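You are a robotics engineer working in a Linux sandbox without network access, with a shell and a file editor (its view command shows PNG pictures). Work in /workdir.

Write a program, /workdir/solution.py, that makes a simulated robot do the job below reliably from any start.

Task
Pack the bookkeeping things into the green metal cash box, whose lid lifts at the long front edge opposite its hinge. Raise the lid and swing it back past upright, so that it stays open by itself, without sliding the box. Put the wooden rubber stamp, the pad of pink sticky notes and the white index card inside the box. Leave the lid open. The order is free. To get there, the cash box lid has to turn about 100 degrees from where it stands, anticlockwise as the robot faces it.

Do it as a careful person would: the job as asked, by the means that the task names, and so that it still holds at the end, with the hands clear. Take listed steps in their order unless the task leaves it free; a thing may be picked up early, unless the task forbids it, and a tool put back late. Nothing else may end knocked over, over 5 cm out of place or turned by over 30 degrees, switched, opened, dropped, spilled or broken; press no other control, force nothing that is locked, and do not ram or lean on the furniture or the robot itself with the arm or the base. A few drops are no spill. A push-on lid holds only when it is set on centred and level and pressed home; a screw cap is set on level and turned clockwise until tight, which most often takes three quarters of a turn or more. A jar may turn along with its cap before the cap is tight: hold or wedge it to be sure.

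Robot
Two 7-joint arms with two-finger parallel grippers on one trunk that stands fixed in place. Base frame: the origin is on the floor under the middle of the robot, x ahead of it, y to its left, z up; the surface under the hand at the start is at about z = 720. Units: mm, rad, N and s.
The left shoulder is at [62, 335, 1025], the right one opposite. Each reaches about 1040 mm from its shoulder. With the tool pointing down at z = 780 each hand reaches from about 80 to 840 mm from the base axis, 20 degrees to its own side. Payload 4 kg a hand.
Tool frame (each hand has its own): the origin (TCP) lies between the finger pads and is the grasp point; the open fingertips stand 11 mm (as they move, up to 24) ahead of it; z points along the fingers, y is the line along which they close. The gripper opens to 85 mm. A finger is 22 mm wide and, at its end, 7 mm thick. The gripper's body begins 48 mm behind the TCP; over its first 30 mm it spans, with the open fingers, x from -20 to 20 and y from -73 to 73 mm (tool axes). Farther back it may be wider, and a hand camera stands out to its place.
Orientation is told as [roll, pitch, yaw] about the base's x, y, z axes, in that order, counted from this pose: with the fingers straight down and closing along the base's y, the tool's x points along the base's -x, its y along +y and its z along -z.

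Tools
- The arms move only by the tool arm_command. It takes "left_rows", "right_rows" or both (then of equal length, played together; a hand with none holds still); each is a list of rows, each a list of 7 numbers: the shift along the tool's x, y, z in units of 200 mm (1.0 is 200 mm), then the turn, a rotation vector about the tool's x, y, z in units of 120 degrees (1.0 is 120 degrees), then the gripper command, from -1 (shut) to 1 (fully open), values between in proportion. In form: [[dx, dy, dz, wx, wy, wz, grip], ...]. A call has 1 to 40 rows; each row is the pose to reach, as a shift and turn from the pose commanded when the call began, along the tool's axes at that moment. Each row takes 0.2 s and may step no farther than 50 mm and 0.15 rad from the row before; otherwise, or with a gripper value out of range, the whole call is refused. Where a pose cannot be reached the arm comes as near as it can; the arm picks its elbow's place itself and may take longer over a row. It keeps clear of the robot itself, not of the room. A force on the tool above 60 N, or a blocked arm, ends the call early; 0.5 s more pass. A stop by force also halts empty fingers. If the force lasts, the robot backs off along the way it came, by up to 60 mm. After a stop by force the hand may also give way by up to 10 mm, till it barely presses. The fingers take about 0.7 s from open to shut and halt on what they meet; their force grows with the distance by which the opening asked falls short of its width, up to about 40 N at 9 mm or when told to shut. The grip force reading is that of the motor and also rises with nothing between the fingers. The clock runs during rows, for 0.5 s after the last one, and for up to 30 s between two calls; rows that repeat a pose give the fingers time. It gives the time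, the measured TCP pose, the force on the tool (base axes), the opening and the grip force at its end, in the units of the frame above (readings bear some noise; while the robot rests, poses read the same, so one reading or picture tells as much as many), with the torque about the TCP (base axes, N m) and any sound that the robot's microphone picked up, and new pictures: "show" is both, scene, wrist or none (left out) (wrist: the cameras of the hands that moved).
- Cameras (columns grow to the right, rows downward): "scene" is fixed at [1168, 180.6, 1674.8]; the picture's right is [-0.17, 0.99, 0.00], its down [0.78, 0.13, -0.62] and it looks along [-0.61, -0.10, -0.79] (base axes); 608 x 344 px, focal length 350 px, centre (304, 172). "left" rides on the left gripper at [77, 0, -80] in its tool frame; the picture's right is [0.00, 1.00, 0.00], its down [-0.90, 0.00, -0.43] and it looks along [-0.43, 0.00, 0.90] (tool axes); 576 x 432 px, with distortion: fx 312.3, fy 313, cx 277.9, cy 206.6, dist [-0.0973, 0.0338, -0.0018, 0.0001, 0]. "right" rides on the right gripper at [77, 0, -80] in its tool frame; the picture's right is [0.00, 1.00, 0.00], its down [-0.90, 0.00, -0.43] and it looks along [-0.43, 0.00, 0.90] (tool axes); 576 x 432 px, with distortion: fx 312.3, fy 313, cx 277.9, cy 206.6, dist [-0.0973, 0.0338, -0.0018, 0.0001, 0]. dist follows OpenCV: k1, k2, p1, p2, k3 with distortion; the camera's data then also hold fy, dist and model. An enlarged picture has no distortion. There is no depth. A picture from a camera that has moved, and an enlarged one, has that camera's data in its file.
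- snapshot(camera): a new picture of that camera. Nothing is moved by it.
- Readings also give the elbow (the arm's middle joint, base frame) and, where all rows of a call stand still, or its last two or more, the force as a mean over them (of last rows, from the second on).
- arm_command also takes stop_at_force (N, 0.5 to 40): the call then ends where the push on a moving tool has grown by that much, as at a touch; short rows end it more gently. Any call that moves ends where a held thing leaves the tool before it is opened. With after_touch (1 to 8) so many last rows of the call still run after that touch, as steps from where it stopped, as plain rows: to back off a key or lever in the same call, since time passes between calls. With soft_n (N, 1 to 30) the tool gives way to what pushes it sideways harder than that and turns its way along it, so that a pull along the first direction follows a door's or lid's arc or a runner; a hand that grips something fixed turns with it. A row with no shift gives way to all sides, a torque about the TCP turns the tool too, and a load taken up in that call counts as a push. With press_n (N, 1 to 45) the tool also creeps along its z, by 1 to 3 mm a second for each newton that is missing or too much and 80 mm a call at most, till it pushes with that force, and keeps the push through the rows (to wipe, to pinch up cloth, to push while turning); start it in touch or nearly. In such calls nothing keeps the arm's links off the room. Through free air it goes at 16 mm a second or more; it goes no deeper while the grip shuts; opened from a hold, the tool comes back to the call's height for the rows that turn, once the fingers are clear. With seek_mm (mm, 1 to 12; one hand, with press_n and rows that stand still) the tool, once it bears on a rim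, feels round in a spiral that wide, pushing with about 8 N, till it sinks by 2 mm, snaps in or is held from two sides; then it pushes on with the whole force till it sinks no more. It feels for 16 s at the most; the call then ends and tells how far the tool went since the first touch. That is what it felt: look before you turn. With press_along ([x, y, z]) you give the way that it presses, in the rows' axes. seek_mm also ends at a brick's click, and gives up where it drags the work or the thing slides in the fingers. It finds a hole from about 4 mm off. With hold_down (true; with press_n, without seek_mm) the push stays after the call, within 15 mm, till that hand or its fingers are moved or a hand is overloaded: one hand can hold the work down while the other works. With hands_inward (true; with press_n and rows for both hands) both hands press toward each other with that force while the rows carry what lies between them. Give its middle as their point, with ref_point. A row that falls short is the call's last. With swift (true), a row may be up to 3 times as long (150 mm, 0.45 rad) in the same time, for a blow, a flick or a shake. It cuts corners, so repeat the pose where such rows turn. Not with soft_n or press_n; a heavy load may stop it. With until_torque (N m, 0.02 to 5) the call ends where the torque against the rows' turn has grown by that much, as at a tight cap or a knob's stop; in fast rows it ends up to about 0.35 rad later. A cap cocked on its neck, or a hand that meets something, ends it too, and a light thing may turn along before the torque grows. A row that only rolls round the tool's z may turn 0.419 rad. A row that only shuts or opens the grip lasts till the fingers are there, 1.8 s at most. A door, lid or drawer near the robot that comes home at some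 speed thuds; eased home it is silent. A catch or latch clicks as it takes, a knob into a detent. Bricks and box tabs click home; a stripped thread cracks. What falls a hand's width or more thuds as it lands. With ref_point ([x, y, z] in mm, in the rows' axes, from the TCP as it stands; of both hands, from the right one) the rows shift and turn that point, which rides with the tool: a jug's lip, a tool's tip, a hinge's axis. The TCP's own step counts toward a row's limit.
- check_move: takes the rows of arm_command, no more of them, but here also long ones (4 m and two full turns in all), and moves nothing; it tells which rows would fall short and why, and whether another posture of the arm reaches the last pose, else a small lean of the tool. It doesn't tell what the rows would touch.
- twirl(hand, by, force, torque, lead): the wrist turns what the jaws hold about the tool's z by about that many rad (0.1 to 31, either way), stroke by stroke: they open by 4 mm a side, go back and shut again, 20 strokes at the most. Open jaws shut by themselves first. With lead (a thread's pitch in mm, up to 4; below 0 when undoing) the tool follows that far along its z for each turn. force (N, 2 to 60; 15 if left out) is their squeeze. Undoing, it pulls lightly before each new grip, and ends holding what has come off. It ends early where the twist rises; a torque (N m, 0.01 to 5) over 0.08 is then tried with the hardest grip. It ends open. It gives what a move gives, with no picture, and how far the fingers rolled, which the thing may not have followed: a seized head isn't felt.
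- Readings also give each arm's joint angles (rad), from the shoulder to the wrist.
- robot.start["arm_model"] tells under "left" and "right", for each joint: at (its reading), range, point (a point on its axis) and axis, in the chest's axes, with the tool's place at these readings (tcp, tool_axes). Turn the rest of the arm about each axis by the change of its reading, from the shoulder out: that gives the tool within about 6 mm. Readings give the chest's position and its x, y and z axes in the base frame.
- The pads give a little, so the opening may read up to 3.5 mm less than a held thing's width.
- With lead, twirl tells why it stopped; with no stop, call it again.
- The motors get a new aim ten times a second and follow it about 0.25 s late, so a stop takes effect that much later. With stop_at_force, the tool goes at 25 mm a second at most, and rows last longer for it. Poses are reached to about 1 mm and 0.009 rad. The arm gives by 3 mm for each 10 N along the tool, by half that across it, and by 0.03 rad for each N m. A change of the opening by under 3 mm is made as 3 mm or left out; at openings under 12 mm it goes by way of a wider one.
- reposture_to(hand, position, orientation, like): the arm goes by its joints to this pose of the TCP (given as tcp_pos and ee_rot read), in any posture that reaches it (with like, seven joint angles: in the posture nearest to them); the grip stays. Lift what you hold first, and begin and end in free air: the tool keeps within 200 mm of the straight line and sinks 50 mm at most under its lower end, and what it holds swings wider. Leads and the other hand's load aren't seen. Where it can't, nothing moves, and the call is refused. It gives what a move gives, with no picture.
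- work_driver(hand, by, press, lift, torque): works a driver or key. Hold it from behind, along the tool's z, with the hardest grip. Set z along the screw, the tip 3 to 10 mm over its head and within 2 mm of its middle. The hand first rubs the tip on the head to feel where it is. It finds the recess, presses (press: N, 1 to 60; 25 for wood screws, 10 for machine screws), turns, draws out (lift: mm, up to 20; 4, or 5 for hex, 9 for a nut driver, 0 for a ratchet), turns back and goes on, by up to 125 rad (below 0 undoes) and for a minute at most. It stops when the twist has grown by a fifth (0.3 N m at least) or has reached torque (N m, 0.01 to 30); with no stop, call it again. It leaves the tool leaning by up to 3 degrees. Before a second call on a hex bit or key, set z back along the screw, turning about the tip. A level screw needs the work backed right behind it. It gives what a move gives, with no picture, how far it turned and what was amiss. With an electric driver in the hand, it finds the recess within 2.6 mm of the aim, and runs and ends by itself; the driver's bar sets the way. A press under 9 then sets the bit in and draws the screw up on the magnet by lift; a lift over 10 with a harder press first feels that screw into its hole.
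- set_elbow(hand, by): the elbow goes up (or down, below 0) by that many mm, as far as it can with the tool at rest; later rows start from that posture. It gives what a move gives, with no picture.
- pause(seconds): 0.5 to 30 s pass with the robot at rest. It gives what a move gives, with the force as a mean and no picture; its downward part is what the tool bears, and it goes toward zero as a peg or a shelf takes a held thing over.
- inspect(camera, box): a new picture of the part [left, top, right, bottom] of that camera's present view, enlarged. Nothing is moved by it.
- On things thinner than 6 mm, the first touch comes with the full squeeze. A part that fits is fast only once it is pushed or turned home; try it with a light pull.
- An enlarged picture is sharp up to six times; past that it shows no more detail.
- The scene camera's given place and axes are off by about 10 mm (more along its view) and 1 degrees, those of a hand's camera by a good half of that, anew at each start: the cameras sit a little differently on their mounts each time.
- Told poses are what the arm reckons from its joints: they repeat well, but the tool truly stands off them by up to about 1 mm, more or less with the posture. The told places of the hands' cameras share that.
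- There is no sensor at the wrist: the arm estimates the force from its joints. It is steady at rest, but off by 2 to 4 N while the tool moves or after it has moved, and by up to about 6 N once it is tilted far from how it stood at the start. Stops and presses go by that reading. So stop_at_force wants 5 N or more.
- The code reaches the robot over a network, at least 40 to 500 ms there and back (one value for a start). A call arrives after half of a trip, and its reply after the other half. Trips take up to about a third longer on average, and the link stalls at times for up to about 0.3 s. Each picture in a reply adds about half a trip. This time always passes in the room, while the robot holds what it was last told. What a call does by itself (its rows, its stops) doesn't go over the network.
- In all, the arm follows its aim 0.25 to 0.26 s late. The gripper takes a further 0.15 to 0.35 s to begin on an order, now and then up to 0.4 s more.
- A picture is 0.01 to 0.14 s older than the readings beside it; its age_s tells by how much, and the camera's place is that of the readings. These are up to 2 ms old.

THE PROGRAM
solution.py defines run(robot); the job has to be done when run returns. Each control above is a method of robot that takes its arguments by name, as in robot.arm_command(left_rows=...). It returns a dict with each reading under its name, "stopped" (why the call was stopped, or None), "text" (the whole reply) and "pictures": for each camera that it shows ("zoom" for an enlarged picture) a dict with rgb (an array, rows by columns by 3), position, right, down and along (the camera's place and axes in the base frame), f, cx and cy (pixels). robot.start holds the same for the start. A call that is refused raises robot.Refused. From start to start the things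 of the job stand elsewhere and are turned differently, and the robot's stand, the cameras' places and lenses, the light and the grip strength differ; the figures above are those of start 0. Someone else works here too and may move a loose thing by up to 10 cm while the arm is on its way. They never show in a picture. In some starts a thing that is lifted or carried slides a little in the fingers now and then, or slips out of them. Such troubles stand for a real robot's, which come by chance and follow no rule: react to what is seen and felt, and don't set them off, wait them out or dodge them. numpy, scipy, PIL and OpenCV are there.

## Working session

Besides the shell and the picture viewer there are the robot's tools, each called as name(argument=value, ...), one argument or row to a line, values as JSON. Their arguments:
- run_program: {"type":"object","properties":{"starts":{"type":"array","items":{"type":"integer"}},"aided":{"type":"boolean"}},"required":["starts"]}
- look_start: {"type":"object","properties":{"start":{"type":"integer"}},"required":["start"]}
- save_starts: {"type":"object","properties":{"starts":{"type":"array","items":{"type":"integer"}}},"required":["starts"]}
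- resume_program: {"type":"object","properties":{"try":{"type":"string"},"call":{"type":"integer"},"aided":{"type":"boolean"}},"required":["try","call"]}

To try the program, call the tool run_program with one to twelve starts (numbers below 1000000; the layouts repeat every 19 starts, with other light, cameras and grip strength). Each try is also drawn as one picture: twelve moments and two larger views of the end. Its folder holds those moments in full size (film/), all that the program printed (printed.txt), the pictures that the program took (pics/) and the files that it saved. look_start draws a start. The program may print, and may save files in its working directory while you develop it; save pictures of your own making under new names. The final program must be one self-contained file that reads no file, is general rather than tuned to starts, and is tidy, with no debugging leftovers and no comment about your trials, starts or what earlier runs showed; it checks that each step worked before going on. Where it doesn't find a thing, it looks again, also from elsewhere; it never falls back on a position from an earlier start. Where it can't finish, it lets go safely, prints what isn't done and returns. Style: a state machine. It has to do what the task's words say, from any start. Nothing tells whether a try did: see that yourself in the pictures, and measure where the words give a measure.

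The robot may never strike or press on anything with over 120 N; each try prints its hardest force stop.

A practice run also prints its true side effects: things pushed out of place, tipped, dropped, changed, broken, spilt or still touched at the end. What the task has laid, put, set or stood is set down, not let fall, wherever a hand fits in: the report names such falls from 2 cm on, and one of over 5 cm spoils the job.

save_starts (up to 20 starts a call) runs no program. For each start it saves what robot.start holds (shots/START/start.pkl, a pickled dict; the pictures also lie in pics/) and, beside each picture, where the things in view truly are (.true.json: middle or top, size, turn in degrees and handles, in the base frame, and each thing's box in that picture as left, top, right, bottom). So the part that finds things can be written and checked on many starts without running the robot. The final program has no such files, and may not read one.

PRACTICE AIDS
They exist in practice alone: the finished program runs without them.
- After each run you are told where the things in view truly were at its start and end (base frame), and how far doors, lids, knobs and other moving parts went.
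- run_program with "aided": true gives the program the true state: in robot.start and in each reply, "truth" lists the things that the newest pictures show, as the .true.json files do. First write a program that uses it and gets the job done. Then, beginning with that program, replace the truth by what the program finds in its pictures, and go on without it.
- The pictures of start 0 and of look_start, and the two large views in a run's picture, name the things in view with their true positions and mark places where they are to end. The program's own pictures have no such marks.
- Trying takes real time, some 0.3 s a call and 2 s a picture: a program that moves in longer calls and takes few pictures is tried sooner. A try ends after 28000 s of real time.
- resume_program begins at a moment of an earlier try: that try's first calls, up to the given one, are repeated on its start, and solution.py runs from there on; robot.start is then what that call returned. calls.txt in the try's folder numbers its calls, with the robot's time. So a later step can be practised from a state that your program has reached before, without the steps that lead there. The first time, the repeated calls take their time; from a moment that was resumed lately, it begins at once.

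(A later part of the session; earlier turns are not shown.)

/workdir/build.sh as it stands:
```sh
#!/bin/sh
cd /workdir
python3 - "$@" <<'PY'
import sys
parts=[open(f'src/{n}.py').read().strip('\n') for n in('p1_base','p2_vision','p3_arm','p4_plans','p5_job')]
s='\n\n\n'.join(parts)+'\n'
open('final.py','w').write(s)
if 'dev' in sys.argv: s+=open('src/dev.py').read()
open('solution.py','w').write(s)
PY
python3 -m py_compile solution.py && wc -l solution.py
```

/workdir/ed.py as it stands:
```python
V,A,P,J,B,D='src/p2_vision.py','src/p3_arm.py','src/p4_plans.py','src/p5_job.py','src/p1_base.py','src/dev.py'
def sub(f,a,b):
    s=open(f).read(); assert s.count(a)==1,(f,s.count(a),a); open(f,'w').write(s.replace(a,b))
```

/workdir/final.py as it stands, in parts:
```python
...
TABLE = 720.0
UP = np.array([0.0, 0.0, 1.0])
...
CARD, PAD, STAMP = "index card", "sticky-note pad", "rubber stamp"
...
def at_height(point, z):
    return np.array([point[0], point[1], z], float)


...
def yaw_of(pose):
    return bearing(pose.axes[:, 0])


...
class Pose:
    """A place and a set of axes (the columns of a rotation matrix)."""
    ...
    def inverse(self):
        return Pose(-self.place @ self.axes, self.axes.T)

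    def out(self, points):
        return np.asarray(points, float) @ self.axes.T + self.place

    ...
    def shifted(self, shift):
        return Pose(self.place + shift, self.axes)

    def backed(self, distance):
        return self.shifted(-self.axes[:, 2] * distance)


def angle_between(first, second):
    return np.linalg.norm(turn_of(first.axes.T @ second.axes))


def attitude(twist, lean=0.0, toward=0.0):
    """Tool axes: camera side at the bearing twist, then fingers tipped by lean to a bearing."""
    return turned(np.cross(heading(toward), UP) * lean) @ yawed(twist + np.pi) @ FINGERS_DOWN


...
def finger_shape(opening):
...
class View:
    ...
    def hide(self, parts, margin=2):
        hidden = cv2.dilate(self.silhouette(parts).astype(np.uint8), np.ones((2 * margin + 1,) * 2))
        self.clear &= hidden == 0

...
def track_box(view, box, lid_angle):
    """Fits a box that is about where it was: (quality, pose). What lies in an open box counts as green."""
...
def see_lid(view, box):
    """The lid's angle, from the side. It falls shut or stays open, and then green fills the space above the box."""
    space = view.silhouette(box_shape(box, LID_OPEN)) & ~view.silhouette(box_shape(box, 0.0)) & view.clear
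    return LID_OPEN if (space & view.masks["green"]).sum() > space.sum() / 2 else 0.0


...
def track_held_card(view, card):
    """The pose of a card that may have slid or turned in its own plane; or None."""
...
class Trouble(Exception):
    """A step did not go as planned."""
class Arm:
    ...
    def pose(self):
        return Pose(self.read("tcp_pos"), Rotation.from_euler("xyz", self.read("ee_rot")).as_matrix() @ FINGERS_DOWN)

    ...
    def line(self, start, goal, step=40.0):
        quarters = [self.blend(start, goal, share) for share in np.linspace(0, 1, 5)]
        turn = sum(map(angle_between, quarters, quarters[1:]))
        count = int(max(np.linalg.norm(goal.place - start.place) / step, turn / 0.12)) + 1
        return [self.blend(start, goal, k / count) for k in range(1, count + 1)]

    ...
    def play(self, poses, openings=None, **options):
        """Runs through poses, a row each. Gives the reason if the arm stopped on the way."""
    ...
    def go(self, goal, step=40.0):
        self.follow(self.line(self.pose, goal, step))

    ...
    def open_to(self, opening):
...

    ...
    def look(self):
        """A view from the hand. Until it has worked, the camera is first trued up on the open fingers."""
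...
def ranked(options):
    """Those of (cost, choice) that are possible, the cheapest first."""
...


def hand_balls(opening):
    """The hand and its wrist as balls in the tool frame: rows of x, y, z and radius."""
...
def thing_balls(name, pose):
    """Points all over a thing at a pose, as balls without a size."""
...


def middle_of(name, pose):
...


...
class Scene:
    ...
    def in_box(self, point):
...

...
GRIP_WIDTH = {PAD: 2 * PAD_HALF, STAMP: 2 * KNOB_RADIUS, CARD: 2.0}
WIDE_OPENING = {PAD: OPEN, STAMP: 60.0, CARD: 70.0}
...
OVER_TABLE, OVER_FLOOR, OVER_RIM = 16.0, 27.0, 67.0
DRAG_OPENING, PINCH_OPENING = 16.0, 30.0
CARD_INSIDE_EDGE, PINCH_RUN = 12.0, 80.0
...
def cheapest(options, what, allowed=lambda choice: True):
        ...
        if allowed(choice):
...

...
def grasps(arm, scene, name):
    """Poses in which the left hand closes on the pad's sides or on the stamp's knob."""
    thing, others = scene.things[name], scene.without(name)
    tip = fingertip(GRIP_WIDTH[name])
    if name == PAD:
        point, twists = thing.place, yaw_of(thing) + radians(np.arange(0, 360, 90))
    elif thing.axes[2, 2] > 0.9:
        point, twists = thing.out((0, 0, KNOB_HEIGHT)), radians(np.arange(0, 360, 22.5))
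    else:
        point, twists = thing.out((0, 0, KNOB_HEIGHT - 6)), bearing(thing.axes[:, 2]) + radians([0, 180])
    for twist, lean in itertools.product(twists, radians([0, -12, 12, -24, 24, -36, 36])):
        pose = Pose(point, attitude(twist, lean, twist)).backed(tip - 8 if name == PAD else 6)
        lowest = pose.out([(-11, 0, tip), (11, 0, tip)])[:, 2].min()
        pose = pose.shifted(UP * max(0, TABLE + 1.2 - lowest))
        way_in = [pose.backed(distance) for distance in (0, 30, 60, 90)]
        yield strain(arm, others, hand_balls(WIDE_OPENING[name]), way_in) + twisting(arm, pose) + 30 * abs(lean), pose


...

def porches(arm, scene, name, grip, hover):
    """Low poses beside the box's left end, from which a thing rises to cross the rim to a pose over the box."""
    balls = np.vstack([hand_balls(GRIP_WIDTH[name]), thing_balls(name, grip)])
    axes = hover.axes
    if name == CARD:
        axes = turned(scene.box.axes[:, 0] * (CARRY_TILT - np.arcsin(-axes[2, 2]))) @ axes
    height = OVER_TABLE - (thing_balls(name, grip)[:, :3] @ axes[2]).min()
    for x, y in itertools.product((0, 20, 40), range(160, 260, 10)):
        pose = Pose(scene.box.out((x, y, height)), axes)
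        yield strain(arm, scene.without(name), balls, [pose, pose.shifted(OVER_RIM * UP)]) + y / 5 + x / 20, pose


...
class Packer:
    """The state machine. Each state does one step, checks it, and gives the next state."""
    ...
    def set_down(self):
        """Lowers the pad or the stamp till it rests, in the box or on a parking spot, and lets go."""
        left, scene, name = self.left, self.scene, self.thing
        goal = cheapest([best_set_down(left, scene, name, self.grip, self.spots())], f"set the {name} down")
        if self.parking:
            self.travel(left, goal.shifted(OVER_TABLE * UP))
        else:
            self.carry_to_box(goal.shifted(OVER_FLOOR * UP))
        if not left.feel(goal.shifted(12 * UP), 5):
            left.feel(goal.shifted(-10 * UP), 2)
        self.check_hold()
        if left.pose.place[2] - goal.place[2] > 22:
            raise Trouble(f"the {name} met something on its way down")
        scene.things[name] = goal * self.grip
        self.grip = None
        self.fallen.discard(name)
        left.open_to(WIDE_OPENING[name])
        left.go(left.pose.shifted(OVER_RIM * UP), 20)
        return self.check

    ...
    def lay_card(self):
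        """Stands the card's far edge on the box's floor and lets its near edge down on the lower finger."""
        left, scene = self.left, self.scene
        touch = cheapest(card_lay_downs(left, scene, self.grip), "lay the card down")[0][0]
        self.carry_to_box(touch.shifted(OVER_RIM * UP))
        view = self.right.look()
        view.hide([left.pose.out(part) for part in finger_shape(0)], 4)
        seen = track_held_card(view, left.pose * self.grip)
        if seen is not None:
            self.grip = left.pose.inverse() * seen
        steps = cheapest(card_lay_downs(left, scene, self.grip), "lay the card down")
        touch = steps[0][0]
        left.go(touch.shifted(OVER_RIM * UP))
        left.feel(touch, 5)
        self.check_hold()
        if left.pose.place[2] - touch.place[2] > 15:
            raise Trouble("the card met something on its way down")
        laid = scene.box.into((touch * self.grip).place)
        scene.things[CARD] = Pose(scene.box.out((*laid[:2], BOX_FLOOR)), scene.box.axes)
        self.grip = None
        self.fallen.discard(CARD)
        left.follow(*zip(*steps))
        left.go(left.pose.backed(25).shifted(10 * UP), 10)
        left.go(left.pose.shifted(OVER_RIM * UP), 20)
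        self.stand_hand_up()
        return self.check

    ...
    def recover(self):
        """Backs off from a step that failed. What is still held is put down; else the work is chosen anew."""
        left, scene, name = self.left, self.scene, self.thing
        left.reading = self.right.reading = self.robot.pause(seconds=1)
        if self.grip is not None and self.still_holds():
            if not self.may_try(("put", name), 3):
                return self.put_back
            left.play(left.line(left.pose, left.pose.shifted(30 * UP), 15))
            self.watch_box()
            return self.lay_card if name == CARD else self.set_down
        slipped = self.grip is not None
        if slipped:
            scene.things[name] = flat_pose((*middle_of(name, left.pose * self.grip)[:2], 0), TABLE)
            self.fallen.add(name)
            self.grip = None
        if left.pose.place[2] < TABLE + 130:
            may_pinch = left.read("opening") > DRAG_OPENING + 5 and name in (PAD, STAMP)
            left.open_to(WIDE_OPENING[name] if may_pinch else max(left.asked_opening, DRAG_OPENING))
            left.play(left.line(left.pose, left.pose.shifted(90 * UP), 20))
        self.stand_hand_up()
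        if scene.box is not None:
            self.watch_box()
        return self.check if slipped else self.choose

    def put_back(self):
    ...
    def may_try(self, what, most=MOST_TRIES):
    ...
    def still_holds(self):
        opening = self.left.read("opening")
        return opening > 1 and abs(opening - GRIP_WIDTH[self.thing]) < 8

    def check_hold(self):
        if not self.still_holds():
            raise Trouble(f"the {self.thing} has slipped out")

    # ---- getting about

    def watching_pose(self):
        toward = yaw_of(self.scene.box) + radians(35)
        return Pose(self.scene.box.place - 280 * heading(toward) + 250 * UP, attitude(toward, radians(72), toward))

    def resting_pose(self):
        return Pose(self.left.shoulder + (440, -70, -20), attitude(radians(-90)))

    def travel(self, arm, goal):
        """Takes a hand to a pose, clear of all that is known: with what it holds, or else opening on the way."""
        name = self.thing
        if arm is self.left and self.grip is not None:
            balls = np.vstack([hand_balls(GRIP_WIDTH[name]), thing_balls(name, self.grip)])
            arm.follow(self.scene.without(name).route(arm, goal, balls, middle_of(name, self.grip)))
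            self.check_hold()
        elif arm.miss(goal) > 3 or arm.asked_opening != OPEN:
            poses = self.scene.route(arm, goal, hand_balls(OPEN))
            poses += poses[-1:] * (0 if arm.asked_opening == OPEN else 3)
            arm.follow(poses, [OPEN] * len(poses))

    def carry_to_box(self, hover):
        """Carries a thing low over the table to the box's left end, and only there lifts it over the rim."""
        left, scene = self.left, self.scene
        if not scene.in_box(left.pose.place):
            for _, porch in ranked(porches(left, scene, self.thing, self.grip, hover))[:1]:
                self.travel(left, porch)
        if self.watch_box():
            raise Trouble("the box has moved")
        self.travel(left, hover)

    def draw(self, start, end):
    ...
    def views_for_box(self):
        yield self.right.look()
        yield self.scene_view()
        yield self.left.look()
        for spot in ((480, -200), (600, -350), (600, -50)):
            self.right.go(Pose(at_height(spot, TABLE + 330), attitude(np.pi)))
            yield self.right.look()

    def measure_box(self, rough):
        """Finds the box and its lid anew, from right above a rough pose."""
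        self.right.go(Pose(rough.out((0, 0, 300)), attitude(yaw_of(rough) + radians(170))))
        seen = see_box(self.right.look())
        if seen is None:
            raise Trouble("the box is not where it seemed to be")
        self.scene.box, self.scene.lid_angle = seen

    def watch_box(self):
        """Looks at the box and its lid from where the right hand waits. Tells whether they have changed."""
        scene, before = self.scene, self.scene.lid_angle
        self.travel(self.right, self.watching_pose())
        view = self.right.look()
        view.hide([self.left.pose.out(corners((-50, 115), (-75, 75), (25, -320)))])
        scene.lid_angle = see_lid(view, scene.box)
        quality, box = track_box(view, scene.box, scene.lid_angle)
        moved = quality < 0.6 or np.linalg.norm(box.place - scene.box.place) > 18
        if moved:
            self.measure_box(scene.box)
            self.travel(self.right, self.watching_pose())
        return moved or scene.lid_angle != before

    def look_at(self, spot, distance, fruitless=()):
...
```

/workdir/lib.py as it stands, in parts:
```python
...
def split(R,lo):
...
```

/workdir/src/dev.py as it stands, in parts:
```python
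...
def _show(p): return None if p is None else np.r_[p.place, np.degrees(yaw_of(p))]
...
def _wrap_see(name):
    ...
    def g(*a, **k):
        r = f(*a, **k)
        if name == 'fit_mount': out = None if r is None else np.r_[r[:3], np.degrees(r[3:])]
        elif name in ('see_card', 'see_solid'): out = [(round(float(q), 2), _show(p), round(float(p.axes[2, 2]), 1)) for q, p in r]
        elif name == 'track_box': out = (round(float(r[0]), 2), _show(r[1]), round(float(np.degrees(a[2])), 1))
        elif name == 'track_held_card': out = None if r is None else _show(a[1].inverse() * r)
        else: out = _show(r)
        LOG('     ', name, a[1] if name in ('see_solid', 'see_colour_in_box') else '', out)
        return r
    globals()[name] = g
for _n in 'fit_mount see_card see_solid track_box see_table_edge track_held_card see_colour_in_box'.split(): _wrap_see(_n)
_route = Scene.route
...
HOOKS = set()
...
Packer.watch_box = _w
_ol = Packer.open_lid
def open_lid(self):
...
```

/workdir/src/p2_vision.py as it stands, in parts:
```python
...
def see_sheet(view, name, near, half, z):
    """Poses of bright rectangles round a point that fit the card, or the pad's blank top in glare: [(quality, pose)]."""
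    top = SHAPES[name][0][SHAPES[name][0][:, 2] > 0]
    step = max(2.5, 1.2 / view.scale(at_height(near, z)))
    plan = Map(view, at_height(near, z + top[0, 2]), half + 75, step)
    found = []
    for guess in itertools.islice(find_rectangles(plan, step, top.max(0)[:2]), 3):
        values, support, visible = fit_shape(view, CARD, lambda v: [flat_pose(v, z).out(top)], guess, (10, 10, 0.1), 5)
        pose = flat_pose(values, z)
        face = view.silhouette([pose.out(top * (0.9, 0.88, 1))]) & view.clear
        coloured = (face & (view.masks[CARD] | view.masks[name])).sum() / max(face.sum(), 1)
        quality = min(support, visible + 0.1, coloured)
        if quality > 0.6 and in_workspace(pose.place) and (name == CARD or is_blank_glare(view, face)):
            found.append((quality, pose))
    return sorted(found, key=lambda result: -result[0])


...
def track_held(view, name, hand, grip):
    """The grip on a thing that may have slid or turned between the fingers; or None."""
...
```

```bash
cd /workdir && python3 - <<'E'
from ed import *
sub(J,'''        """Lowers the pad or the stamp till it rests, in the box or on a parking spot, and lets go."""
''','''        """Lowers the pad or the stamp till it rests, in the box or on a parking spot, and lets go.

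        One that has slid in the fingers is set down beside the box instead, to be taken anew.
        """
''')
sub(J,'''            self.carry_to_box(goal.shifted(OVER_FLOOR * UP))
        if not left''','''            self.carry_to_porch(goal)
            if self.has_slid() and self.may_try(("take anew", name), 3):
                goal = left.pose.shifted(-OVER_TABLE * UP)
            else:
                self.travel(left, goal.shifted(OVER_FLOOR * UP), SAG[name])
        if not left''')
sub(J,"goal.place[2] > 22:","goal.place[2] > OVER_FLOOR - 3:")
sub(J,'''        self.carry_to_box(touch.shifted(OVER_RIM * UP))
        view = self.right.look()
        view.hide([left.pose.out(part) for part in finger_shape(0)], 4)
        seen = track_held_card(view, left.pose * self.grip)
        if seen is not None:
            self.grip = left.pose.inverse() * seen
''','''        self.carry_to_porch(touch)
        self.travel(left, touch.shifted(OVER_RIM * UP), SAG[CARD])
        view = self.right.look()
        view.hide([left.pose.out(part) for part in finger_shape(0)], 4)
        self.grip = track_held(view, CARD, left.pose, self.grip) or self.grip
''')
sub(J,'''            left.play(left.line(left.pose, left.pose.shifted(30 * UP), 15))
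            self.watch_box()
''','''            left.play(left.line(left.pose, left.pose.shifted(30 * UP), 15))
''')
sub(J,'''        if scene.box is not None:
            self.watch_box()
        return self.check if slipped''','''        if scene.box is not None:
            self.travel(left, self.resting_pose())
            self.watch_box()
        return self.check if slipped''')
sub(J,'''    def travel(self, arm, goal):
        """Takes a hand to a pose, clear of all that is known: with what it holds, or else opening on the way."""
        name = self.thing
        if arm is self.left and self.grip is not None:
            balls = np.vstack([hand_balls(GRIP_WIDTH[name]), thing_balls(name, self.grip)])
''','''    def travel(self, arm, goal, sag=0.0):
        """Takes a hand to a pose, clear of all that is known: with what it holds, or else opening on the way.

        Room is left for a held thing to hang lower by sag.
        """
        name = self.thing
        if arm is self.left and self.grip is not None:
            hanging = self.grip.shifted(-sag * UP @ goal.axes)
            balls = np.vstack([hand_balls(GRIP_WIDTH[name]), thing_balls(name, self.grip), thing_balls(name, hanging)])
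''')
sub(J,'''    def carry_to_box(self, hover):
        """Carries a thing low over the table to the box's left end, and only there lifts it over the rim."""
        left, scene = self.left, self.scene
        if not scene.in_box(left.pose.place):
            for _, porch in ranked(porches(left, scene, self.thing, self.grip, hover))[:1]:
                self.travel(left, porch)
        if self.watch_box():
            raise Trouble("the box has moved")
        self.travel(left, hover)
''','''    def carry_to_porch(self, goal):
        """Carries a thing low over the table to the box's left end, and makes sure that the box is still there."""
        left, name = self.left, self.thing
        self.travel(left, cheapest(porches(left, self.scene, name, self.grip, goal), f"bring the {name} to the box"))
        if self.watch_box():
            raise Trouble("the box has moved")
''')
sub(J,'''    # ---- getting about
''','''    def has_slid(self):
        """Looks whether the held thing has moved in the fingers."""
        left, name = self.left, self.thing
        seen = track_held(left.look(), name, left.pose, self.grip) or self.grip
        shift = np.linalg.norm(middle_of(name, seen) - middle_of(name, self.grip))
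        return shift > 5 or angle_between(seen, self.grip) > radians(8)

    # ---- getting about
''')
sub(J,'''            self.right.go(Pose(at_height(spot, TABLE + 330), attitude(np.pi)))
''','''            self.travel(self.right, Pose(at_height(spot, TABLE + 330), attitude(np.pi)))
''')
sub(J,'''        """Finds the box and its lid anew, from right above a rough pose."""
        self.right.go(Pose(rough.out((0, 0, 300)), attitude(yaw_of(rough) + radians(170))))
''','''        """Finds the box and its lid anew, from above a rough pose and clear of a left hand that waits beside it."""
        aside = 0 if self.grip is None else -130
        self.travel(self.right, Pose(rough.out((0, aside, 300)), attitude(yaw_of(rough) + radians(170))))
''')
sub(J,'''        scene.lid_angle = see_lid(view, scene.box)
        quality, box = track_box(view, scene.box, scene.lid_angle)
        moved = quality < 0.6 or np.linalg.norm(box.place - scene.box.place) > 18
''','''        lid_angle = see_lid(view, scene.box)
        if lid_angle is None:
            return False
        scene.lid_angle = lid_angle
        quality, box = track_box(view, scene.box, lid_angle)
        moved = quality < 0.6 or np.linalg.norm(box.place - scene.box.place) > 18 \\
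            or angle_between(box, scene.box) > radians(6)
''')
sub(P,'''DRAG_OPENING, PINCH''','''SAG = {PAD: 0.0, STAMP: 12.0, CARD: 6.0}
DRAG_OPENING, PINCH''')
sub(P,'''def porches(arm, scene, name, grip, hover):
    """Low poses beside the box's left end, from which a thing rises to cross the rim to a pose over the box."""
    balls = np.vstack([hand_balls(GRIP_WIDTH[name]), thing_balls(name, grip)])
    axes = hover.axes
''','''def porches(arm, scene, name, grip, goal):
    """Low poses beside the box's left end, from which a thing rises to cross the rim toward a goal in the box."""
    balls = np.vstack([hand_balls(0 if name == CARD else WIDE_OPENING[name]), thing_balls(name, grip)])
    axes = goal.axes
''')
sub(P,"range(160, 260, 10)","range(160, 300, 10)")
sub(P,".backed(tip - 8 if name == PAD else 6)",".backed(tip - 8 if name == PAD else 2)")
# harness
sub(D,"('see_card', 'see_solid')","('see_sheet', 'see_solid')")
sub(D,"elif name == 'track_held_card': out = None if r is None else _show(a[1].inverse() * r)","elif name == 'track_held': out = None if r is None else np.r_[middle_of(a[1], r) - middle_of(a[1], a[3]), np.degrees(angle_between(r, a[3]))]")
sub(D,"name in ('see_solid', 'see_colour_in_box')","name in ('see_solid', 'see_sheet', 'track_held', 'see_colour_in_box')")
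sub(D,"'fit_mount see_card see_solid track_box see_table_edge track_held_card see_colour_in_box'","'fit_mount see_sheet see_solid track_box see_table_edge track_held see_colour_in_box'")
E
grep -n "see_card\|track_held_card" *.py | grep -v "^solution\|^final\|^t[0-9]"; ./build.sh dev; awk 'length>120{print FILENAME": "FNR}' final.py
cat > t35.py <<'E'
# spread of the side view's box fit when the box has not moved
import glob,re,numpy as np
X=[]
for f in sorted(glob.glob('/workdir/runs/03*_start*/log.txt')+glob.glob('/workdir/runs/02[0-9]_start*/log.txt')):
    box=None
    for l in open(f):
        m=re.search(r'\| box \[([^\]]*)\]',l)
        if m: box=np.array(m[1].split(),float)
        m=re.search(r'track_box  \(([\d.]+), array\(\[([^\]]*)\]\), ([\d.]+)',l)
        if m and box is not None:
            b=np.array(m[2].replace(',',' ').split(),float); X.append((f.split('/')[3],float(m[1]),np.hypot(*(b-box)[:2]),abs((b[3]-box[3]+180)%360-180)))
A=np.array([x[1:] for x in X]); print(len(A),np.percentile(A,(1,50,90,99),axis=0).round(2)); print([(x[0],*np.round(x[1:],1).tolist()) for x in X if x[3]>3.5])
E
python3 t35.py
```

```text
evp.py:22:    r=see_card(v,c,60,z) if name==CARD else see_solid(v,name,z)
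sm.py:9:        if l.startswith(('TROUBLE','FAULT')) or re.search(r'see_\w+ .*(\[\]|None)$',l) and 'survey' not in st or 'REFUSED' in l or 'heard' in l or 'check stop' in l or re.search('(track_held_card|fit_mount) +None',l) or ('carry' in l and len(sys.argv)>2): print('  ',n,st,'|',re.sub(r'\s+',' ',l)[:130] if 'heard' not in l else 'heard'+l.split('heard')[1][:30])
1780 solution.py
final.py: 542
529 [[ 0.    0.    0.  ]
 [ 0.96  3.55  0.3 ]
 [ 0.97  8.78  1.1 ]
 [ 0.98 54.12 10.74]]
[('020_start30', 0.3, 227.3, 178.1), ('029_start43', 0.5, 3.3, 179.5), ('032_start69', 0.7, 15.1, 10.3), ('032_start69', 0.7, 11.6, 10.8), ('032_start69', 0.7, 13.6, 10.6), ('032_start69', 0.7, 8.0, 10.0), ('032_start69', 0.7, 11.0, 10.2), ('032_start69', 0.7, 13.5, 10.3), ('032_start69', 0.7, 8.1, 10.9), ('032_start69', 1.0, 66.1, 11.2), ('032_start69', 1.0, 65.0, 11.8)]
```

```bash
cd /workdir && python3 - <<'E'
from ed import *
sub(J,'''        left, name = self.left, self.thing
        self.travel(left, cheapest(porches(left, self.scene, name, self.grip, goal), f"bring the {name} to the box"))
''','''        for _, porch in ranked(porches(self.left, self.scene, self.thing, self.grip, goal))[:1]:
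            self.travel(self.left, porch)
''')
sub(J,"goal = left.pose.shifted(-OVER_TABLE * UP)","goal = left.pose.shifted(UP * (scene.things[name].place - (left.pose * self.grip).place))")
sub(J,"radians(6)","radians(4)")
sub(V,'''    """Poses of bright rectangles round a point that fit the card, or the pad's blank top in glare: [(quality, pose)]."""''','''    """Bright rectangles round a point that fit the card, or the pad's blank top in glare: [(quality, pose)]."""''')
sub(P,"range(160, 300, 10)","range(160, 260, 10)")
sub('sm.py','track_held_card|fit_mount','track_held.*|fit_mount')
# a slide of the held thing at the porch, for testing
sub(D,'''_ol = Packer.open_lid''','''_cp = Packer.carry_to_porch
def _c(self, goal):
    _cp(self, goal)
    if 'slide' in HOOKS and self.thing == STAMP:
        HOOKS.discard('slide'); self.left.open_to(36); self.left.open_to(0)
    if 'slidepad' in HOOKS and self.thing == PAD:
        HOOKS.discard('slidepad'); p = self.left.pose; self.left.go(p.shifted(-15.5 * UP), 4); self.left.open_to(85); self.left.go(p.shifted(-10 * UP), 4); self.left.open_to(0); self.left.go(p, 4)
Packer.carry_to_porch = _c
_ol = Packer.open_lid''')
E
./build.sh dev; awk 'length>120{print FILENAME": "FNR}' final.py
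```

```text
1788 solution.py
```

run_program(
  starts=[61,68,69,1091,1030,1027,1084,1072,1098,1075,1022,1050],
  aided=true,
)

```text
start 61: the program ran to its end; ended at 319 s after 185 calls; force stops 0; side effects: none; picture: runs/038_start61/film.png
truly, at the start (base frame, mm): cash box lid middle [553.0, -154.0, 796.0], turned to -0.0 degrees (shut 0.0, open 105.0); rubber stamp middle [712.0, 234.0, 759.0], turned -169.0 degrees; sticky notes middle [549.0, 141.0, 725.0], turned 33.0 degrees; index card middle [841.0, 306.0, 721.0], turned -110.0 degrees; cash box middle [555.0, -152.0, 746.0], turned -45.0 degrees
truly, at the end (base frame, mm): cash box lid middle [647.0, -60.0, 854.0], turned to 105.0 degrees (shut 0.0, open 105.0); rubber stamp middle [470.0, -137.0, 763.0], turned 135.0 degrees; cash box top [555.0, -152.0, 724.0], turned -45.0 degrees; sticky notes middle [554.0, -123.0, 729.0], turned -45.0 degrees; index card middle [604.0, -198.0, 725.0], turned -136.0 degrees; cash box middle [555.0, -152.0, 746.0], turned -45.0 degrees
truly, parts that move: cash box lid turns from 0 (shut) to 105 (open) degrees: -0 at the start, -0 to 105 on the way, 105 at the end
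set_down: stopped in row 11 (left hand): the held thing left the tool; the commanded pose is now the measured one
The lid is open and all three things are in the box.

start 68: the program ran to its end; ended at 324 s after 188 calls; force stops 0; side effects: none; picture: runs/038_start68/film.png
truly, at the start (base frame, mm): cash box lid middle [518.0, -189.0, 796.0], turned to -0.0 degrees (shut 0.0, open 105.0); rubber stamp middle [564.0, -46.0, 759.0], turned 78.0 degrees; sticky notes middle [414.0, 23.0, 725.0], turned 106.0 degrees; index card middle [647.0, 228.0, 721.0], turned -153.0 degrees
truly, at the end (base frame, mm): cash box lid middle [612.0, -95.0, 854.0], turned to 105.0 degrees (shut 0.0, open 105.0); rubber stamp middle [434.0, -172.0, 763.0], turned 135.0 degrees; cash box top [520.0, -187.0, 724.0], turned -45.0 degrees; sticky notes middle [518.0, -159.0, 729.0], turned 45.0 degrees; index card middle [567.0, -239.0, 725.0], turned -132.0 degrees; cash box middle [520.0, -187.0, 746.0], turned -45.0 degrees
truly, parts that move: cash box lid turns from 0 (shut) to 105 (open) degrees: -0 at the start, -0 to 105 on the way, 105 at the end
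The lid is open and all three things are in the box.

start 69: the program ran to its end; ended at 264 s after 152 calls; force stops 0; side effects: none; picture: runs/038_start69/film.png
truly, at the start (base frame, mm): cash box lid middle [483.0, -224.0, 796.0], turned to -0.0 degrees (shut 0.0, open 105.0); rubber stamp middle [575.0, -5.0, 759.0], turned 18.0 degrees; sticky notes middle [453.0, 34.0, 725.0], turned 91.0 degrees; index card middle [718.0, 226.0, 721.0], turned 97.0 degrees; cash box middle [484.0, -223.0, 746.0], turned -45.0 degrees
truly, at the end (base frame, mm): cash box lid middle [576.0, -131.0, 854.0], turned to 105.0 degrees (shut 0.0, open 105.0); rubber stamp middle [410.0, -201.0, 763.0], turned 136.0 degrees; cash box top [484.0, -223.0, 724.0], turned -45.0 degrees; sticky notes middle [484.0, -193.0, 729.0], turned 135.0 degrees; index card middle [507.0, -256.0, 732.0], turned 140.0 degrees; cash box middle [484.0, -223.0, 746.0], turned -45.0 degrees
truly, parts that move: cash box lid turns from 0 (shut) to 105 (open) degrees: -0 at the start, -0 to 105 on the way, 105 at the end
The lid is open and all three things are in the box.

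start 1091: the program ran to its end; ended at 274 s after 155 calls; force stops 0; side effects: none; picture: runs/038_start1091/film.png
truly, at the start (base frame, mm): cash box lid middle [518.0, -189.0, 796.0], turned to -0.0 degrees (shut 0.0, open 105.0); rubber stamp middle [658.0, 146.0, 759.0], turned -120.0 degrees; sticky notes middle [561.0, 194.0, 725.0], turned 113.0 degrees; index card middle [763.0, 353.0, 721.0], turned -150.0 degrees; cash box middle [520.0, -187.0, 746.0], turned -45.0 degrees
truly, at the end (base frame, mm): cash box lid middle [612.0, -95.0, 854.0], turned to 105.0 degrees (shut 0.0, open 105.0); rubber stamp middle [442.0, -168.0, 763.0], turned -45.0 degrees; cash box top [520.0, -187.0, 724.0], turned -45.0 degrees; sticky notes middle [520.0, -159.0, 729.0], turned -45.0 degrees; index card middle [566.0, -233.0, 725.0], turned -134.0 degrees; cash box middle [520.0, -187.0, 746.0], turned -45.0 degrees
truly, parts that move: cash box lid turns from 0 (shut) to 105 (open) degrees: -0 at the start, -0 to 105 on the way, 105 at the end
The lid is open and all three things are in the box.

start 1030: the program ran to its end; ended at 382 s after 223 calls; force stops 0; side effects: none; picture: runs/038_start1030/film.png
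truly, at the start (base frame, mm): cash box lid middle [553.0, -154.0, 796.0], turned to -0.0 degrees (shut 0.0, open 105.0); rubber stamp middle [712.0, 234.0, 759.0], turned -169.0 degrees; sticky notes middle [549.0, 141.0, 725.0], turned 33.0 degrees; index card middle [841.0, 306.0, 721.0], turned -110.0 degrees
truly, at the end (base frame, mm): cash box lid middle [647.0, -60.0, 854.0], turned to 105.0 degrees (shut 0.0, open 105.0); rubber stamp middle [476.0, -128.0, 763.0], turned 135.0 degrees; cash box top [555.0, -152.0, 724.0], turned -45.0 degrees; sticky notes middle [555.0, -122.0, 729.0], turned -45.0 degrees; index card middle [604.0, -201.0, 725.0], turned -139.0 degrees; cash box middle [555.0, -152.0, 746.0], turned -45.0 degrees
truly, parts that move: cash box lid turns from 0 (shut) to 105 (open) degrees: -0 at the start, -0 to 105 on the way, 105 at the end
set_down: stopped in row 8 (left hand): the held thing left the tool; the commanded pose is now the measured one
set_down: stopped in row 7 (left hand): the held thing left the tool; the commanded pose is now the measured one
The lid is open and all three things are in the box.

start 1027: the program ran to its end; ended at 319 s after 197 calls; force stops 0; side effects: none; picture: runs/038_start1027/film.png
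truly, at the start (base frame, mm): cash box lid middle [483.0, -224.0, 796.0], turned to -0.0 degrees (shut 0.0, open 105.0); rubber stamp middle [594.0, -33.0, 759.0], turned -6.0 degrees; sticky notes middle [491.0, 153.0, 725.0], turned 39.0 degrees; index card middle [636.0, 152.0, 721.0], turned -52.0 degrees; cash box middle [484.0, -223.0, 746.0], turned -45.0 degrees
truly, at the end (base frame, mm): cash box lid middle [576.0, -131.0, 854.0], turned to 105.0 degrees (shut 0.0, open 105.0); rubber stamp middle [407.0, -199.0, 763.0], turned -58.0 degrees; cash box top [484.0, -223.0, 724.0], turned -45.0 degrees; sticky notes middle [487.0, -195.0, 729.0], turned 134.0 degrees; index card middle [518.0, -250.0, 732.0], turned -45.0 degrees; cash box middle [484.0, -223.0, 746.0], turned -45.0 degrees
truly, parts that move: cash box lid turns from 0 (shut) to 105 (open) degrees: -0 at the start, -0 to 105 on the way, 105 at the end
set_down: stopped in row 7 (left hand): the held thing left the tool; the commanded pose is now the measured one
The lid is open and all three things are in the box.

start 1084: the program ran to its end; ended at 356 s after 264 calls; force stops 0; side effects: none; picture: runs/038_start1084/film.png
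truly, at the start (base frame, mm): cash box lid middle [483.0, -224.0, 796.0], turned to -0.0 degrees (shut 0.0, open 105.0); rubber stamp middle [594.0, -33.0, 759.0], turned -6.0 degrees; sticky notes middle [491.0, 153.0, 725.0], turned 39.0 degrees; index card middle [636.0, 152.0, 721.0], turned -52.0 degrees; cash box middle [484.0, -223.0, 746.0], turned -45.0 degrees
truly, at the end (base frame, mm): cash box lid middle [576.0, -131.0, 854.0], turned to 105.0 degrees (shut 0.0, open 105.0); rubber stamp middle [413.0, -207.0, 763.0], turned 134.0 degrees; cash box top [484.0, -223.0, 724.0], turned -45.0 degrees; sticky notes middle [491.0, 153.0, 725.0], turned 39.0 degrees; index card middle [513.0, -253.0, 725.0], turned -45.0 degrees; cash box middle [484.0, -223.0, 746.0], turned -45.0 degrees
truly, parts that move: cash box lid turns from 0 (shut) to 105 (open) degrees: -0 at the start, -0 to 105 on the way, 105 at the end
grasp: the sticky-note pad is not where it was
grasp: the sticky-note pad is not where it was
grasp: the sticky-note pad is not where it was
grasp: the sticky-note pad is not where it was
grasp: the sticky-note pad is not where it was
grasp: the sticky-note pad is not where it was
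grasp: the sticky-note pad is not where it was
grasp: the sticky-note pad is not where it was
Not done: the sticky-note pad was not seen in the box

start 1072: the program ran to its end; ended at 274 s after 152 calls; force stops 0; side effects: none; picture: runs/038_start1072/film.png
truly, at the start (base frame, mm): cash box lid middle [518.0, -189.0, 796.0], turned to -0.0 degrees (shut 0.0, open 105.0); rubber stamp middle [658.0, 146.0, 759.0], turned -121.0 degrees; sticky notes middle [561.0, 194.0, 725.0], turned 112.0 degrees; index card middle [763.0, 353.0, 721.0], turned -150.0 degrees; cash box middle [520.0, -187.0, 746.0], turned -45.0 degrees
truly, at the end (base frame, mm): cash box lid middle [612.0, -96.0, 854.0], turned to 105.0 degrees (shut 0.0, open 105.0); rubber stamp middle [442.0, -168.0, 763.0], turned -45.0 degrees; cash box top [520.0, -187.0, 724.0], turned -45.0 degrees; sticky notes middle [521.0, -160.0, 729.0], turned -45.0 degrees; index card middle [565.0, -238.0, 725.0], turned -135.0 degrees; cash box middle [520.0, -187.0, 746.0], turned -45.0 degrees
truly, parts that move: cash box lid turns from 0 (shut) to 105 (open) degrees: -0 at the start, -0 to 105 on the way, 105 at the end
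The lid is open and all three things are in the box.

start 1098: the program ran to its end; ended at 379 s after 212 calls; force stops 0; side effects: none; picture: runs/038_start1098/film.png
truly, at the start (base frame, mm): cash box lid middle [554.0, -154.0, 796.0], turned to -0.0 degrees (shut 0.0, open 105.0); rubber stamp middle [457.0, 37.0, 759.0], turned -104.0 degrees; sticky notes middle [565.0, 220.0, 725.0], turned -93.0 degrees; index card middle [776.0, 235.0, 721.0], turned -17.0 degrees; cash box middle [555.0, -152.0, 746.0], turned -45.0 degrees
truly, at the end (base frame, mm): cash box lid middle [647.0, -60.0, 854.0], turned to 105.0 degrees (shut 0.0, open 105.0); rubber stamp middle [477.0, -130.0, 763.0], turned -45.0 degrees; cash box top [555.0, -152.0, 724.0], turned -45.0 degrees; sticky notes middle [555.0, -123.0, 729.0], turned 136.0 degrees; index card middle [581.0, -182.0, 732.0], turned -46.0 degrees; cash box middle [555.0, -152.0, 746.0], turned -45.0 degrees
truly, parts that move: cash box lid turns from 0 (shut) to 105 (open) degrees: -0 at the start, -0 to 105 on the way, 105 at the end
set_down: stopped in row 6 (left hand): the held thing left the tool; the commanded pose is now the measured one
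The lid is open and all three things are in the box.

start 1075: the program ran to its end; ended at 534 s after 291 calls; force stops 0; side effects: none; picture: runs/038_start1075/film.png
truly, at the start (base frame, mm): cash box lid middle [518.0, -189.0, 796.0], turned to -0.0 degrees (shut 0.0, open 105.0); rubber stamp middle [564.0, -46.0, 759.0], turned 78.0 degrees; sticky notes middle [414.0, 23.0, 725.0], turned 106.0 degrees; index card middle [647.0, 228.0, 721.0], turned -153.0 degrees; cash box middle [520.0, -187.0, 746.0], turned -45.0 degrees
truly, at the end (base frame, mm): cash box lid middle [612.0, -96.0, 854.0], turned to 105.0 degrees (shut 0.0, open 105.0); rubber stamp middle [429.0, -145.0, 762.0], turned 53.0 degrees; cash box top [520.0, -188.0, 724.0], turned -45.0 degrees; sticky notes middle [519.0, -158.0, 729.0], turned 46.0 degrees; index card middle [561.0, -238.0, 725.0], turned -134.0 degrees; cash box middle [520.0, -188.0, 746.0], turned -45.0 degrees
truly, parts that move: cash box lid turns from 0 (shut) to 105 (open) degrees: -0 at the start, -0 to 105 on the way, 105 at the end
set_down: stopped in row 5 (left hand): the held thing left the tool; the commanded pose is now the measured one
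open_lid: the box has moved
open_lid: the box has moved
open_lid: the box has moved
open_lid: the box has moved
open_lid: the box has moved
open_lid: the box has moved
grasp: the sticky-note pad is not where it was
The lid is open and all three things are in the box.

start 1022: the program ran to its end; ended at 297 s after 159 calls; force stops 0; side effects: none; picture: runs/038_start1022/film.png
truly, at the start (base frame, mm): cash box lid middle [553.0, -154.0, 796.0], turned to -0.0 degrees (shut 0.0, open 105.0); rubber stamp middle [457.0, 37.0, 759.0], turned -104.0 degrees; sticky notes middle [565.0, 220.0, 725.0], turned -93.0 degrees; index card middle [776.0, 235.0, 721.0], turned -17.0 degrees; cash box middle [555.0, -152.0, 746.0], turned -45.0 degrees
truly, at the end (base frame, mm): cash box lid middle [647.0, -60.0, 854.0], turned to 105.0 degrees (shut 0.0, open 105.0); rubber stamp middle [478.0, -131.0, 763.0], turned -45.0 degrees; cash box top [555.0, -152.0, 724.0], turned -45.0 degrees; sticky notes middle [555.0, -124.0, 729.0], turned 135.0 degrees; index card middle [582.0, -179.0, 733.0], turned -47.0 degrees; cash box middle [555.0, -152.0, 746.0], turned -45.0 degrees
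truly, parts that move: cash box lid turns from 0 (shut) to 105 (open) degrees: -0 at the start, -0 to 105 on the way, 105 at the end
The lid is open and all three things are in the box.

start 1050: the program ran to its end; ended at 394 s after 205 calls; force stops 0; side effects: none; picture: runs/038_start1050/film.png
truly, at the start (base frame, mm): cash box lid middle [518.0, -189.0, 796.0], turned to -0.0 degrees (shut 0.0, open 105.0); rubber stamp middle [567.0, 228.0, 759.0], turned -156.0 degrees; sticky notes middle [546.0, 7.0, 725.0], turned -95.0 degrees; index card middle [747.0, 331.0, 721.0], turned 102.0 degrees; cash box middle [520.0, -187.0, 746.0], turned -45.0 degrees
truly, at the end (base frame, mm): cash box lid middle [612.0, -95.0, 854.0], turned to 105.0 degrees (shut 0.0, open 105.0); rubber stamp middle [435.0, -173.0, 763.0], turned 135.0 degrees; cash box top [520.0, -187.0, 724.0], turned -45.0 degrees; sticky notes middle [521.0, -160.0, 729.0], turned 45.0 degrees; index card middle [548.0, -213.0, 733.0], turned 129.0 degrees; cash box middle [520.0, -187.0, 746.0], turned -45.0 degrees
truly, parts that move: cash box lid turns from 0 (shut) to 105 (open) degrees: -0 at the start, -0 to 105 on the way, 105 at the end
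set_down: stopped in row 28 (left hand): the held thing left the tool; the commanded pose is now the measured one
The lid is open and all three things are in the box.
```

```bash
cd /workdir && grep -h "track_held" runs/038_*/log.txt | sort | cut -c1-90; python3 lg.py 038 1084 20 60 s | cut -c1-230;  python3 lg.py 038 1075 40 90 s | cut -c1-230 | grep -v "^ *carry"
```

```text
      track_held index card [ 0.  -0.   1.1  1. ]
      track_held index card [ 0.3 -0.   0.9  0. ]
      track_held index card [ 0.8 -0.   3.5  0.5]
      track_held index card [ 1.8 -0.   0.6  0. ]
      track_held index card [ 4.1 -0.   6.1  0.4]
      track_held index card [-1.1 -0.   3.2  0.3]
      track_held index card [-1.3 -0.   0.7  1.8]
      track_held index card [-1.8 -0.  -1.9  0.5]
      track_held index card [-1.9 -0.   1.4  0.2]
      track_held index card [-3.4 -0.   0.3  0.4]
      track_held index card [-6.  -0.   3.2  0.5]
      track_held index card [3.6 0.  1.7 0.7]
      track_held rubber stamp None
      track_held rubber stamp None
      track_held rubber stamp None
      track_held rubber stamp [ 0.4  0.2 -0.2  1.7]
      track_held rubber stamp [ 0.4 -0.5  4.4  0.6]
      track_held rubber stamp [ 0.5 -0.8  1.3  2.3]
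      track_held rubber stamp [ 1.8 -0.3 -0.8  1.7]
      track_held rubber stamp [ 2.7  0.6 -4.1  8.7]
      track_held rubber stamp [ 2.8  0.  -1.8  6.9]
      track_held rubber stamp [-0.2  0.   1.3  0.2]
      track_held rubber stamp [-0.4  0.3  1.6  0.2]
      track_held rubber stamp [-0.5 -0.3  1.3  0.2]
      track_held rubber stamp [-0.7  0.2  0.9  0.8]
      track_held sticky-note pad [ 0.  -0.3  1.5  0.7]
      track_held sticky-note pad [ 0.4 -0.7  1.6  0.6]
      track_held sticky-note pad [ 0.8 -0.   2.9  0.6]
      track_held sticky-note pad [-0.4 -0.1  5.7  0.7]
      track_held sticky-note pad [-0.6 -0.   0.8  0.3]
      track_held sticky-note pad [-0.6 -0.7  1.1  0. ]
      track_held sticky-note pad [-0.8  0.   1.8  0.1]
      track_held sticky-note pad [-0.8 -0.7  2.9  0.4]
      track_held sticky-note pad [-1.2 -0.4  1.6  0.5]
      track_held sticky-note pad [-1.5  0.7  2.3  0.5]
      track_held sticky-note pad [0.7 0.2 1.7 0.2]
      track_held sticky-note pad [0.7 0.5 0.5 0.1]
      track_held sticky-note pad [1.  0.1 6.  1.2]
 #29 snap right  T:lid [576,-131,854],105,None
 track_box (0.97,[482.9,-219.4,720,44.5],105.0)
STATE locate pad 
 #32 snap left 
 see_solid pad [(0.98,[489.9,153.1,720,39.6],1.0)]
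STATE grasp pad 
 #35 snap left 
 see_solid pad [(0.97,[490.1,153.3,720,39.4],1.0)]
 #38 snap left 
 see_solid pad []
 see_sheet pad []
TROUBLE grasp the pad is not where it was
STATE recover pad 
 #45 snap right 
 track_box (0.97,[482.5,-219.8,720,44.4],105.0)
STATE locate pad 
 #48 snap left 
 see_solid pad [(0.99,[489.8,153.1,720,39.6],1.0)]
STATE grasp pad 
 #51 snap left 
 see_solid pad [(0.97,[490.1,153.4,720,39.5],1.0)]
 #54 snap left 
 see_solid pad []
 see_sheet pad []
TROUBLE grasp the pad is not where it was
STATE recover pad 
 #60 snap right 
 track_box (0.97,[482.5,-219.5,720,44.4],105.0)
STATE locate pad 
 #40 arm_ l n=8 stop_at [563.4,-45.7,783.1] F [-0.7,-0.5,0.8] w 60.4 0.1
STATE set_down stamp 
 #44 arm_ l n=5 [686.4,35.3,800] F [0.5,-1.2,-0.2] w 0.0 28.5 stopped in row 5 (left hand): the held thing left the tool
TROUBLE set_down stopped in row 5 (left hand): the held thing left the tool
STATE recover stamp 
 #50 snap right  T:stamp [657,23,759],61,0
 track_box (0.93,[522.7,-183.5,720,44.7],0.0)
STATE check stamp 
 #53 snap left 
 see_solid stamp [(0.86,[658,23.7,720,61.6],1.0)]
STATE open_lid pad 
 #59 snap right 
 track_box (0.65,[518,-185.6,720,45.2],0.0)
 #63 snap right 
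 track_box (0.96,[517.6,-189.6,720,45 ],0.0)
TROUBLE open_lid the box has moved
STATE recover pad 
 #67 snap right 
 track_box (0.93,[522.8,-183.8,720,44.9],0.0)
STATE open_lid pad 
 #70 snap right 
 track_box (0.68,[518.2,-186.1,720,45.4],0.0)
 #73 snap right 
 track_box (0.96,[517.6,-189.6,720,45.1],0.0)
TROUBLE open_lid the box has moved
STATE recover pad 
 #78 snap right 
 track_box (0.93,[522.7,-183.8,720,44.7],0.0)
STATE open_lid pad 
 #81 snap right 
 track_box (0.66,[518.2,-185.8,720,45.3],0.0)
 #84 snap right 
 track_box (0.96,[517.7,-189.8,720,45 ],0.0)
TROUBLE open_lid the box has moved
STATE recover pad 
 #89 snap right 
 track_box (0.93,[522.9,-183.4,720,44.8],0.0)
STATE open_lid pad 
```

```bash
cd /workdir && grep -B1 "track_held rubber" runs/038_*/log.txt | grep -v '^--' | cut -c1-100; python3 rv.py 3 038:1084:35,38 038:1075:59,63,50,70
```

```text
runs/038_start1022/log.txt-  #142 snap left [('cash box l', [647.0, -60.0, 854.0], 105.0, None), ('r
runs/038_start1022/log.txt:      track_held rubber stamp [-0.5 -0.3  1.3  0.2]
runs/038_start1027/log.txt-  #181 snap left [('cash box l', [576.0, -131.0, 854.0], 105.0, None), ('
runs/038_start1027/log.txt:      track_held rubber stamp None
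runs/038_start1030/log.txt-  #185 snap left [('cash box l', [647.0, -60.0, 854.0], 105.0, None), ('r
runs/038_start1030/log.txt:      track_held rubber stamp [ 2.7  0.6 -4.1  8.7]
runs/038_start1030/log.txt-  #208 snap left [('cash box l', [647.0, -60.0, 854.0], 105.0, None), ('r
runs/038_start1030/log.txt:      track_held rubber stamp [-0.4  0.3  1.6  0.2]
runs/038_start1050/log.txt-  #190 snap left [('cash box l', [612.0, -95.0, 854.0], 105.0, None), ('r
runs/038_start1050/log.txt:      track_held rubber stamp [-0.2  0.   1.3  0.2]
runs/038_start1072/log.txt-  #137 snap left [('cash box l', [612.0, -96.0, 854.0], 105.0, None), ('r
runs/038_start1072/log.txt:      track_held rubber stamp [ 0.4  0.2 -0.2  1.7]
runs/038_start1075/log.txt-  #274 snap left [('cash box l', [612.0, -96.0, 854.0], 105.0, None), ('r
runs/038_start1075/log.txt:      track_held rubber stamp None
runs/038_start1084/log.txt-  #234 snap left [('cash box l', [576.0, -131.0, 854.0], 105.0, None), ('
runs/038_start1084/log.txt:      track_held rubber stamp [ 0.4 -0.5  4.4  0.6]
runs/038_start1091/log.txt-  #139 snap left [('cash box l', [612.0, -95.0, 854.0], 105.0, None), ('r
runs/038_start1091/log.txt:      track_held rubber stamp [ 1.8 -0.3 -0.8  1.7]
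runs/038_start1098/log.txt-  #196 snap left [('cash box l', [647.0, -60.0, 854.0], 105.0, None), ('r
runs/038_start1098/log.txt:      track_held rubber stamp [ 2.8  0.  -1.8  6.9]
runs/038_start61/log.txt-  #170 snap left [('cash box l', [647.0, -60.0, 854.0], 105.0, None), ('rub
runs/038_start61/log.txt:      track_held rubber stamp [-0.7  0.2  0.9  0.8]
runs/038_start68/log.txt-  #173 snap left [('cash box l', [612.0, -95.0, 854.0], 105.0, None), ('rub
runs/038_start68/log.txt:      track_held rubber stamp None
runs/038_start69/log.txt-  #137 snap left [('cash box l', [576.0, -131.0, 854.0], 105.0, None), ('ru
runs/038_start69/log.txt:      track_held rubber stamp [ 0.5 -0.8  1.3  2.3]
```

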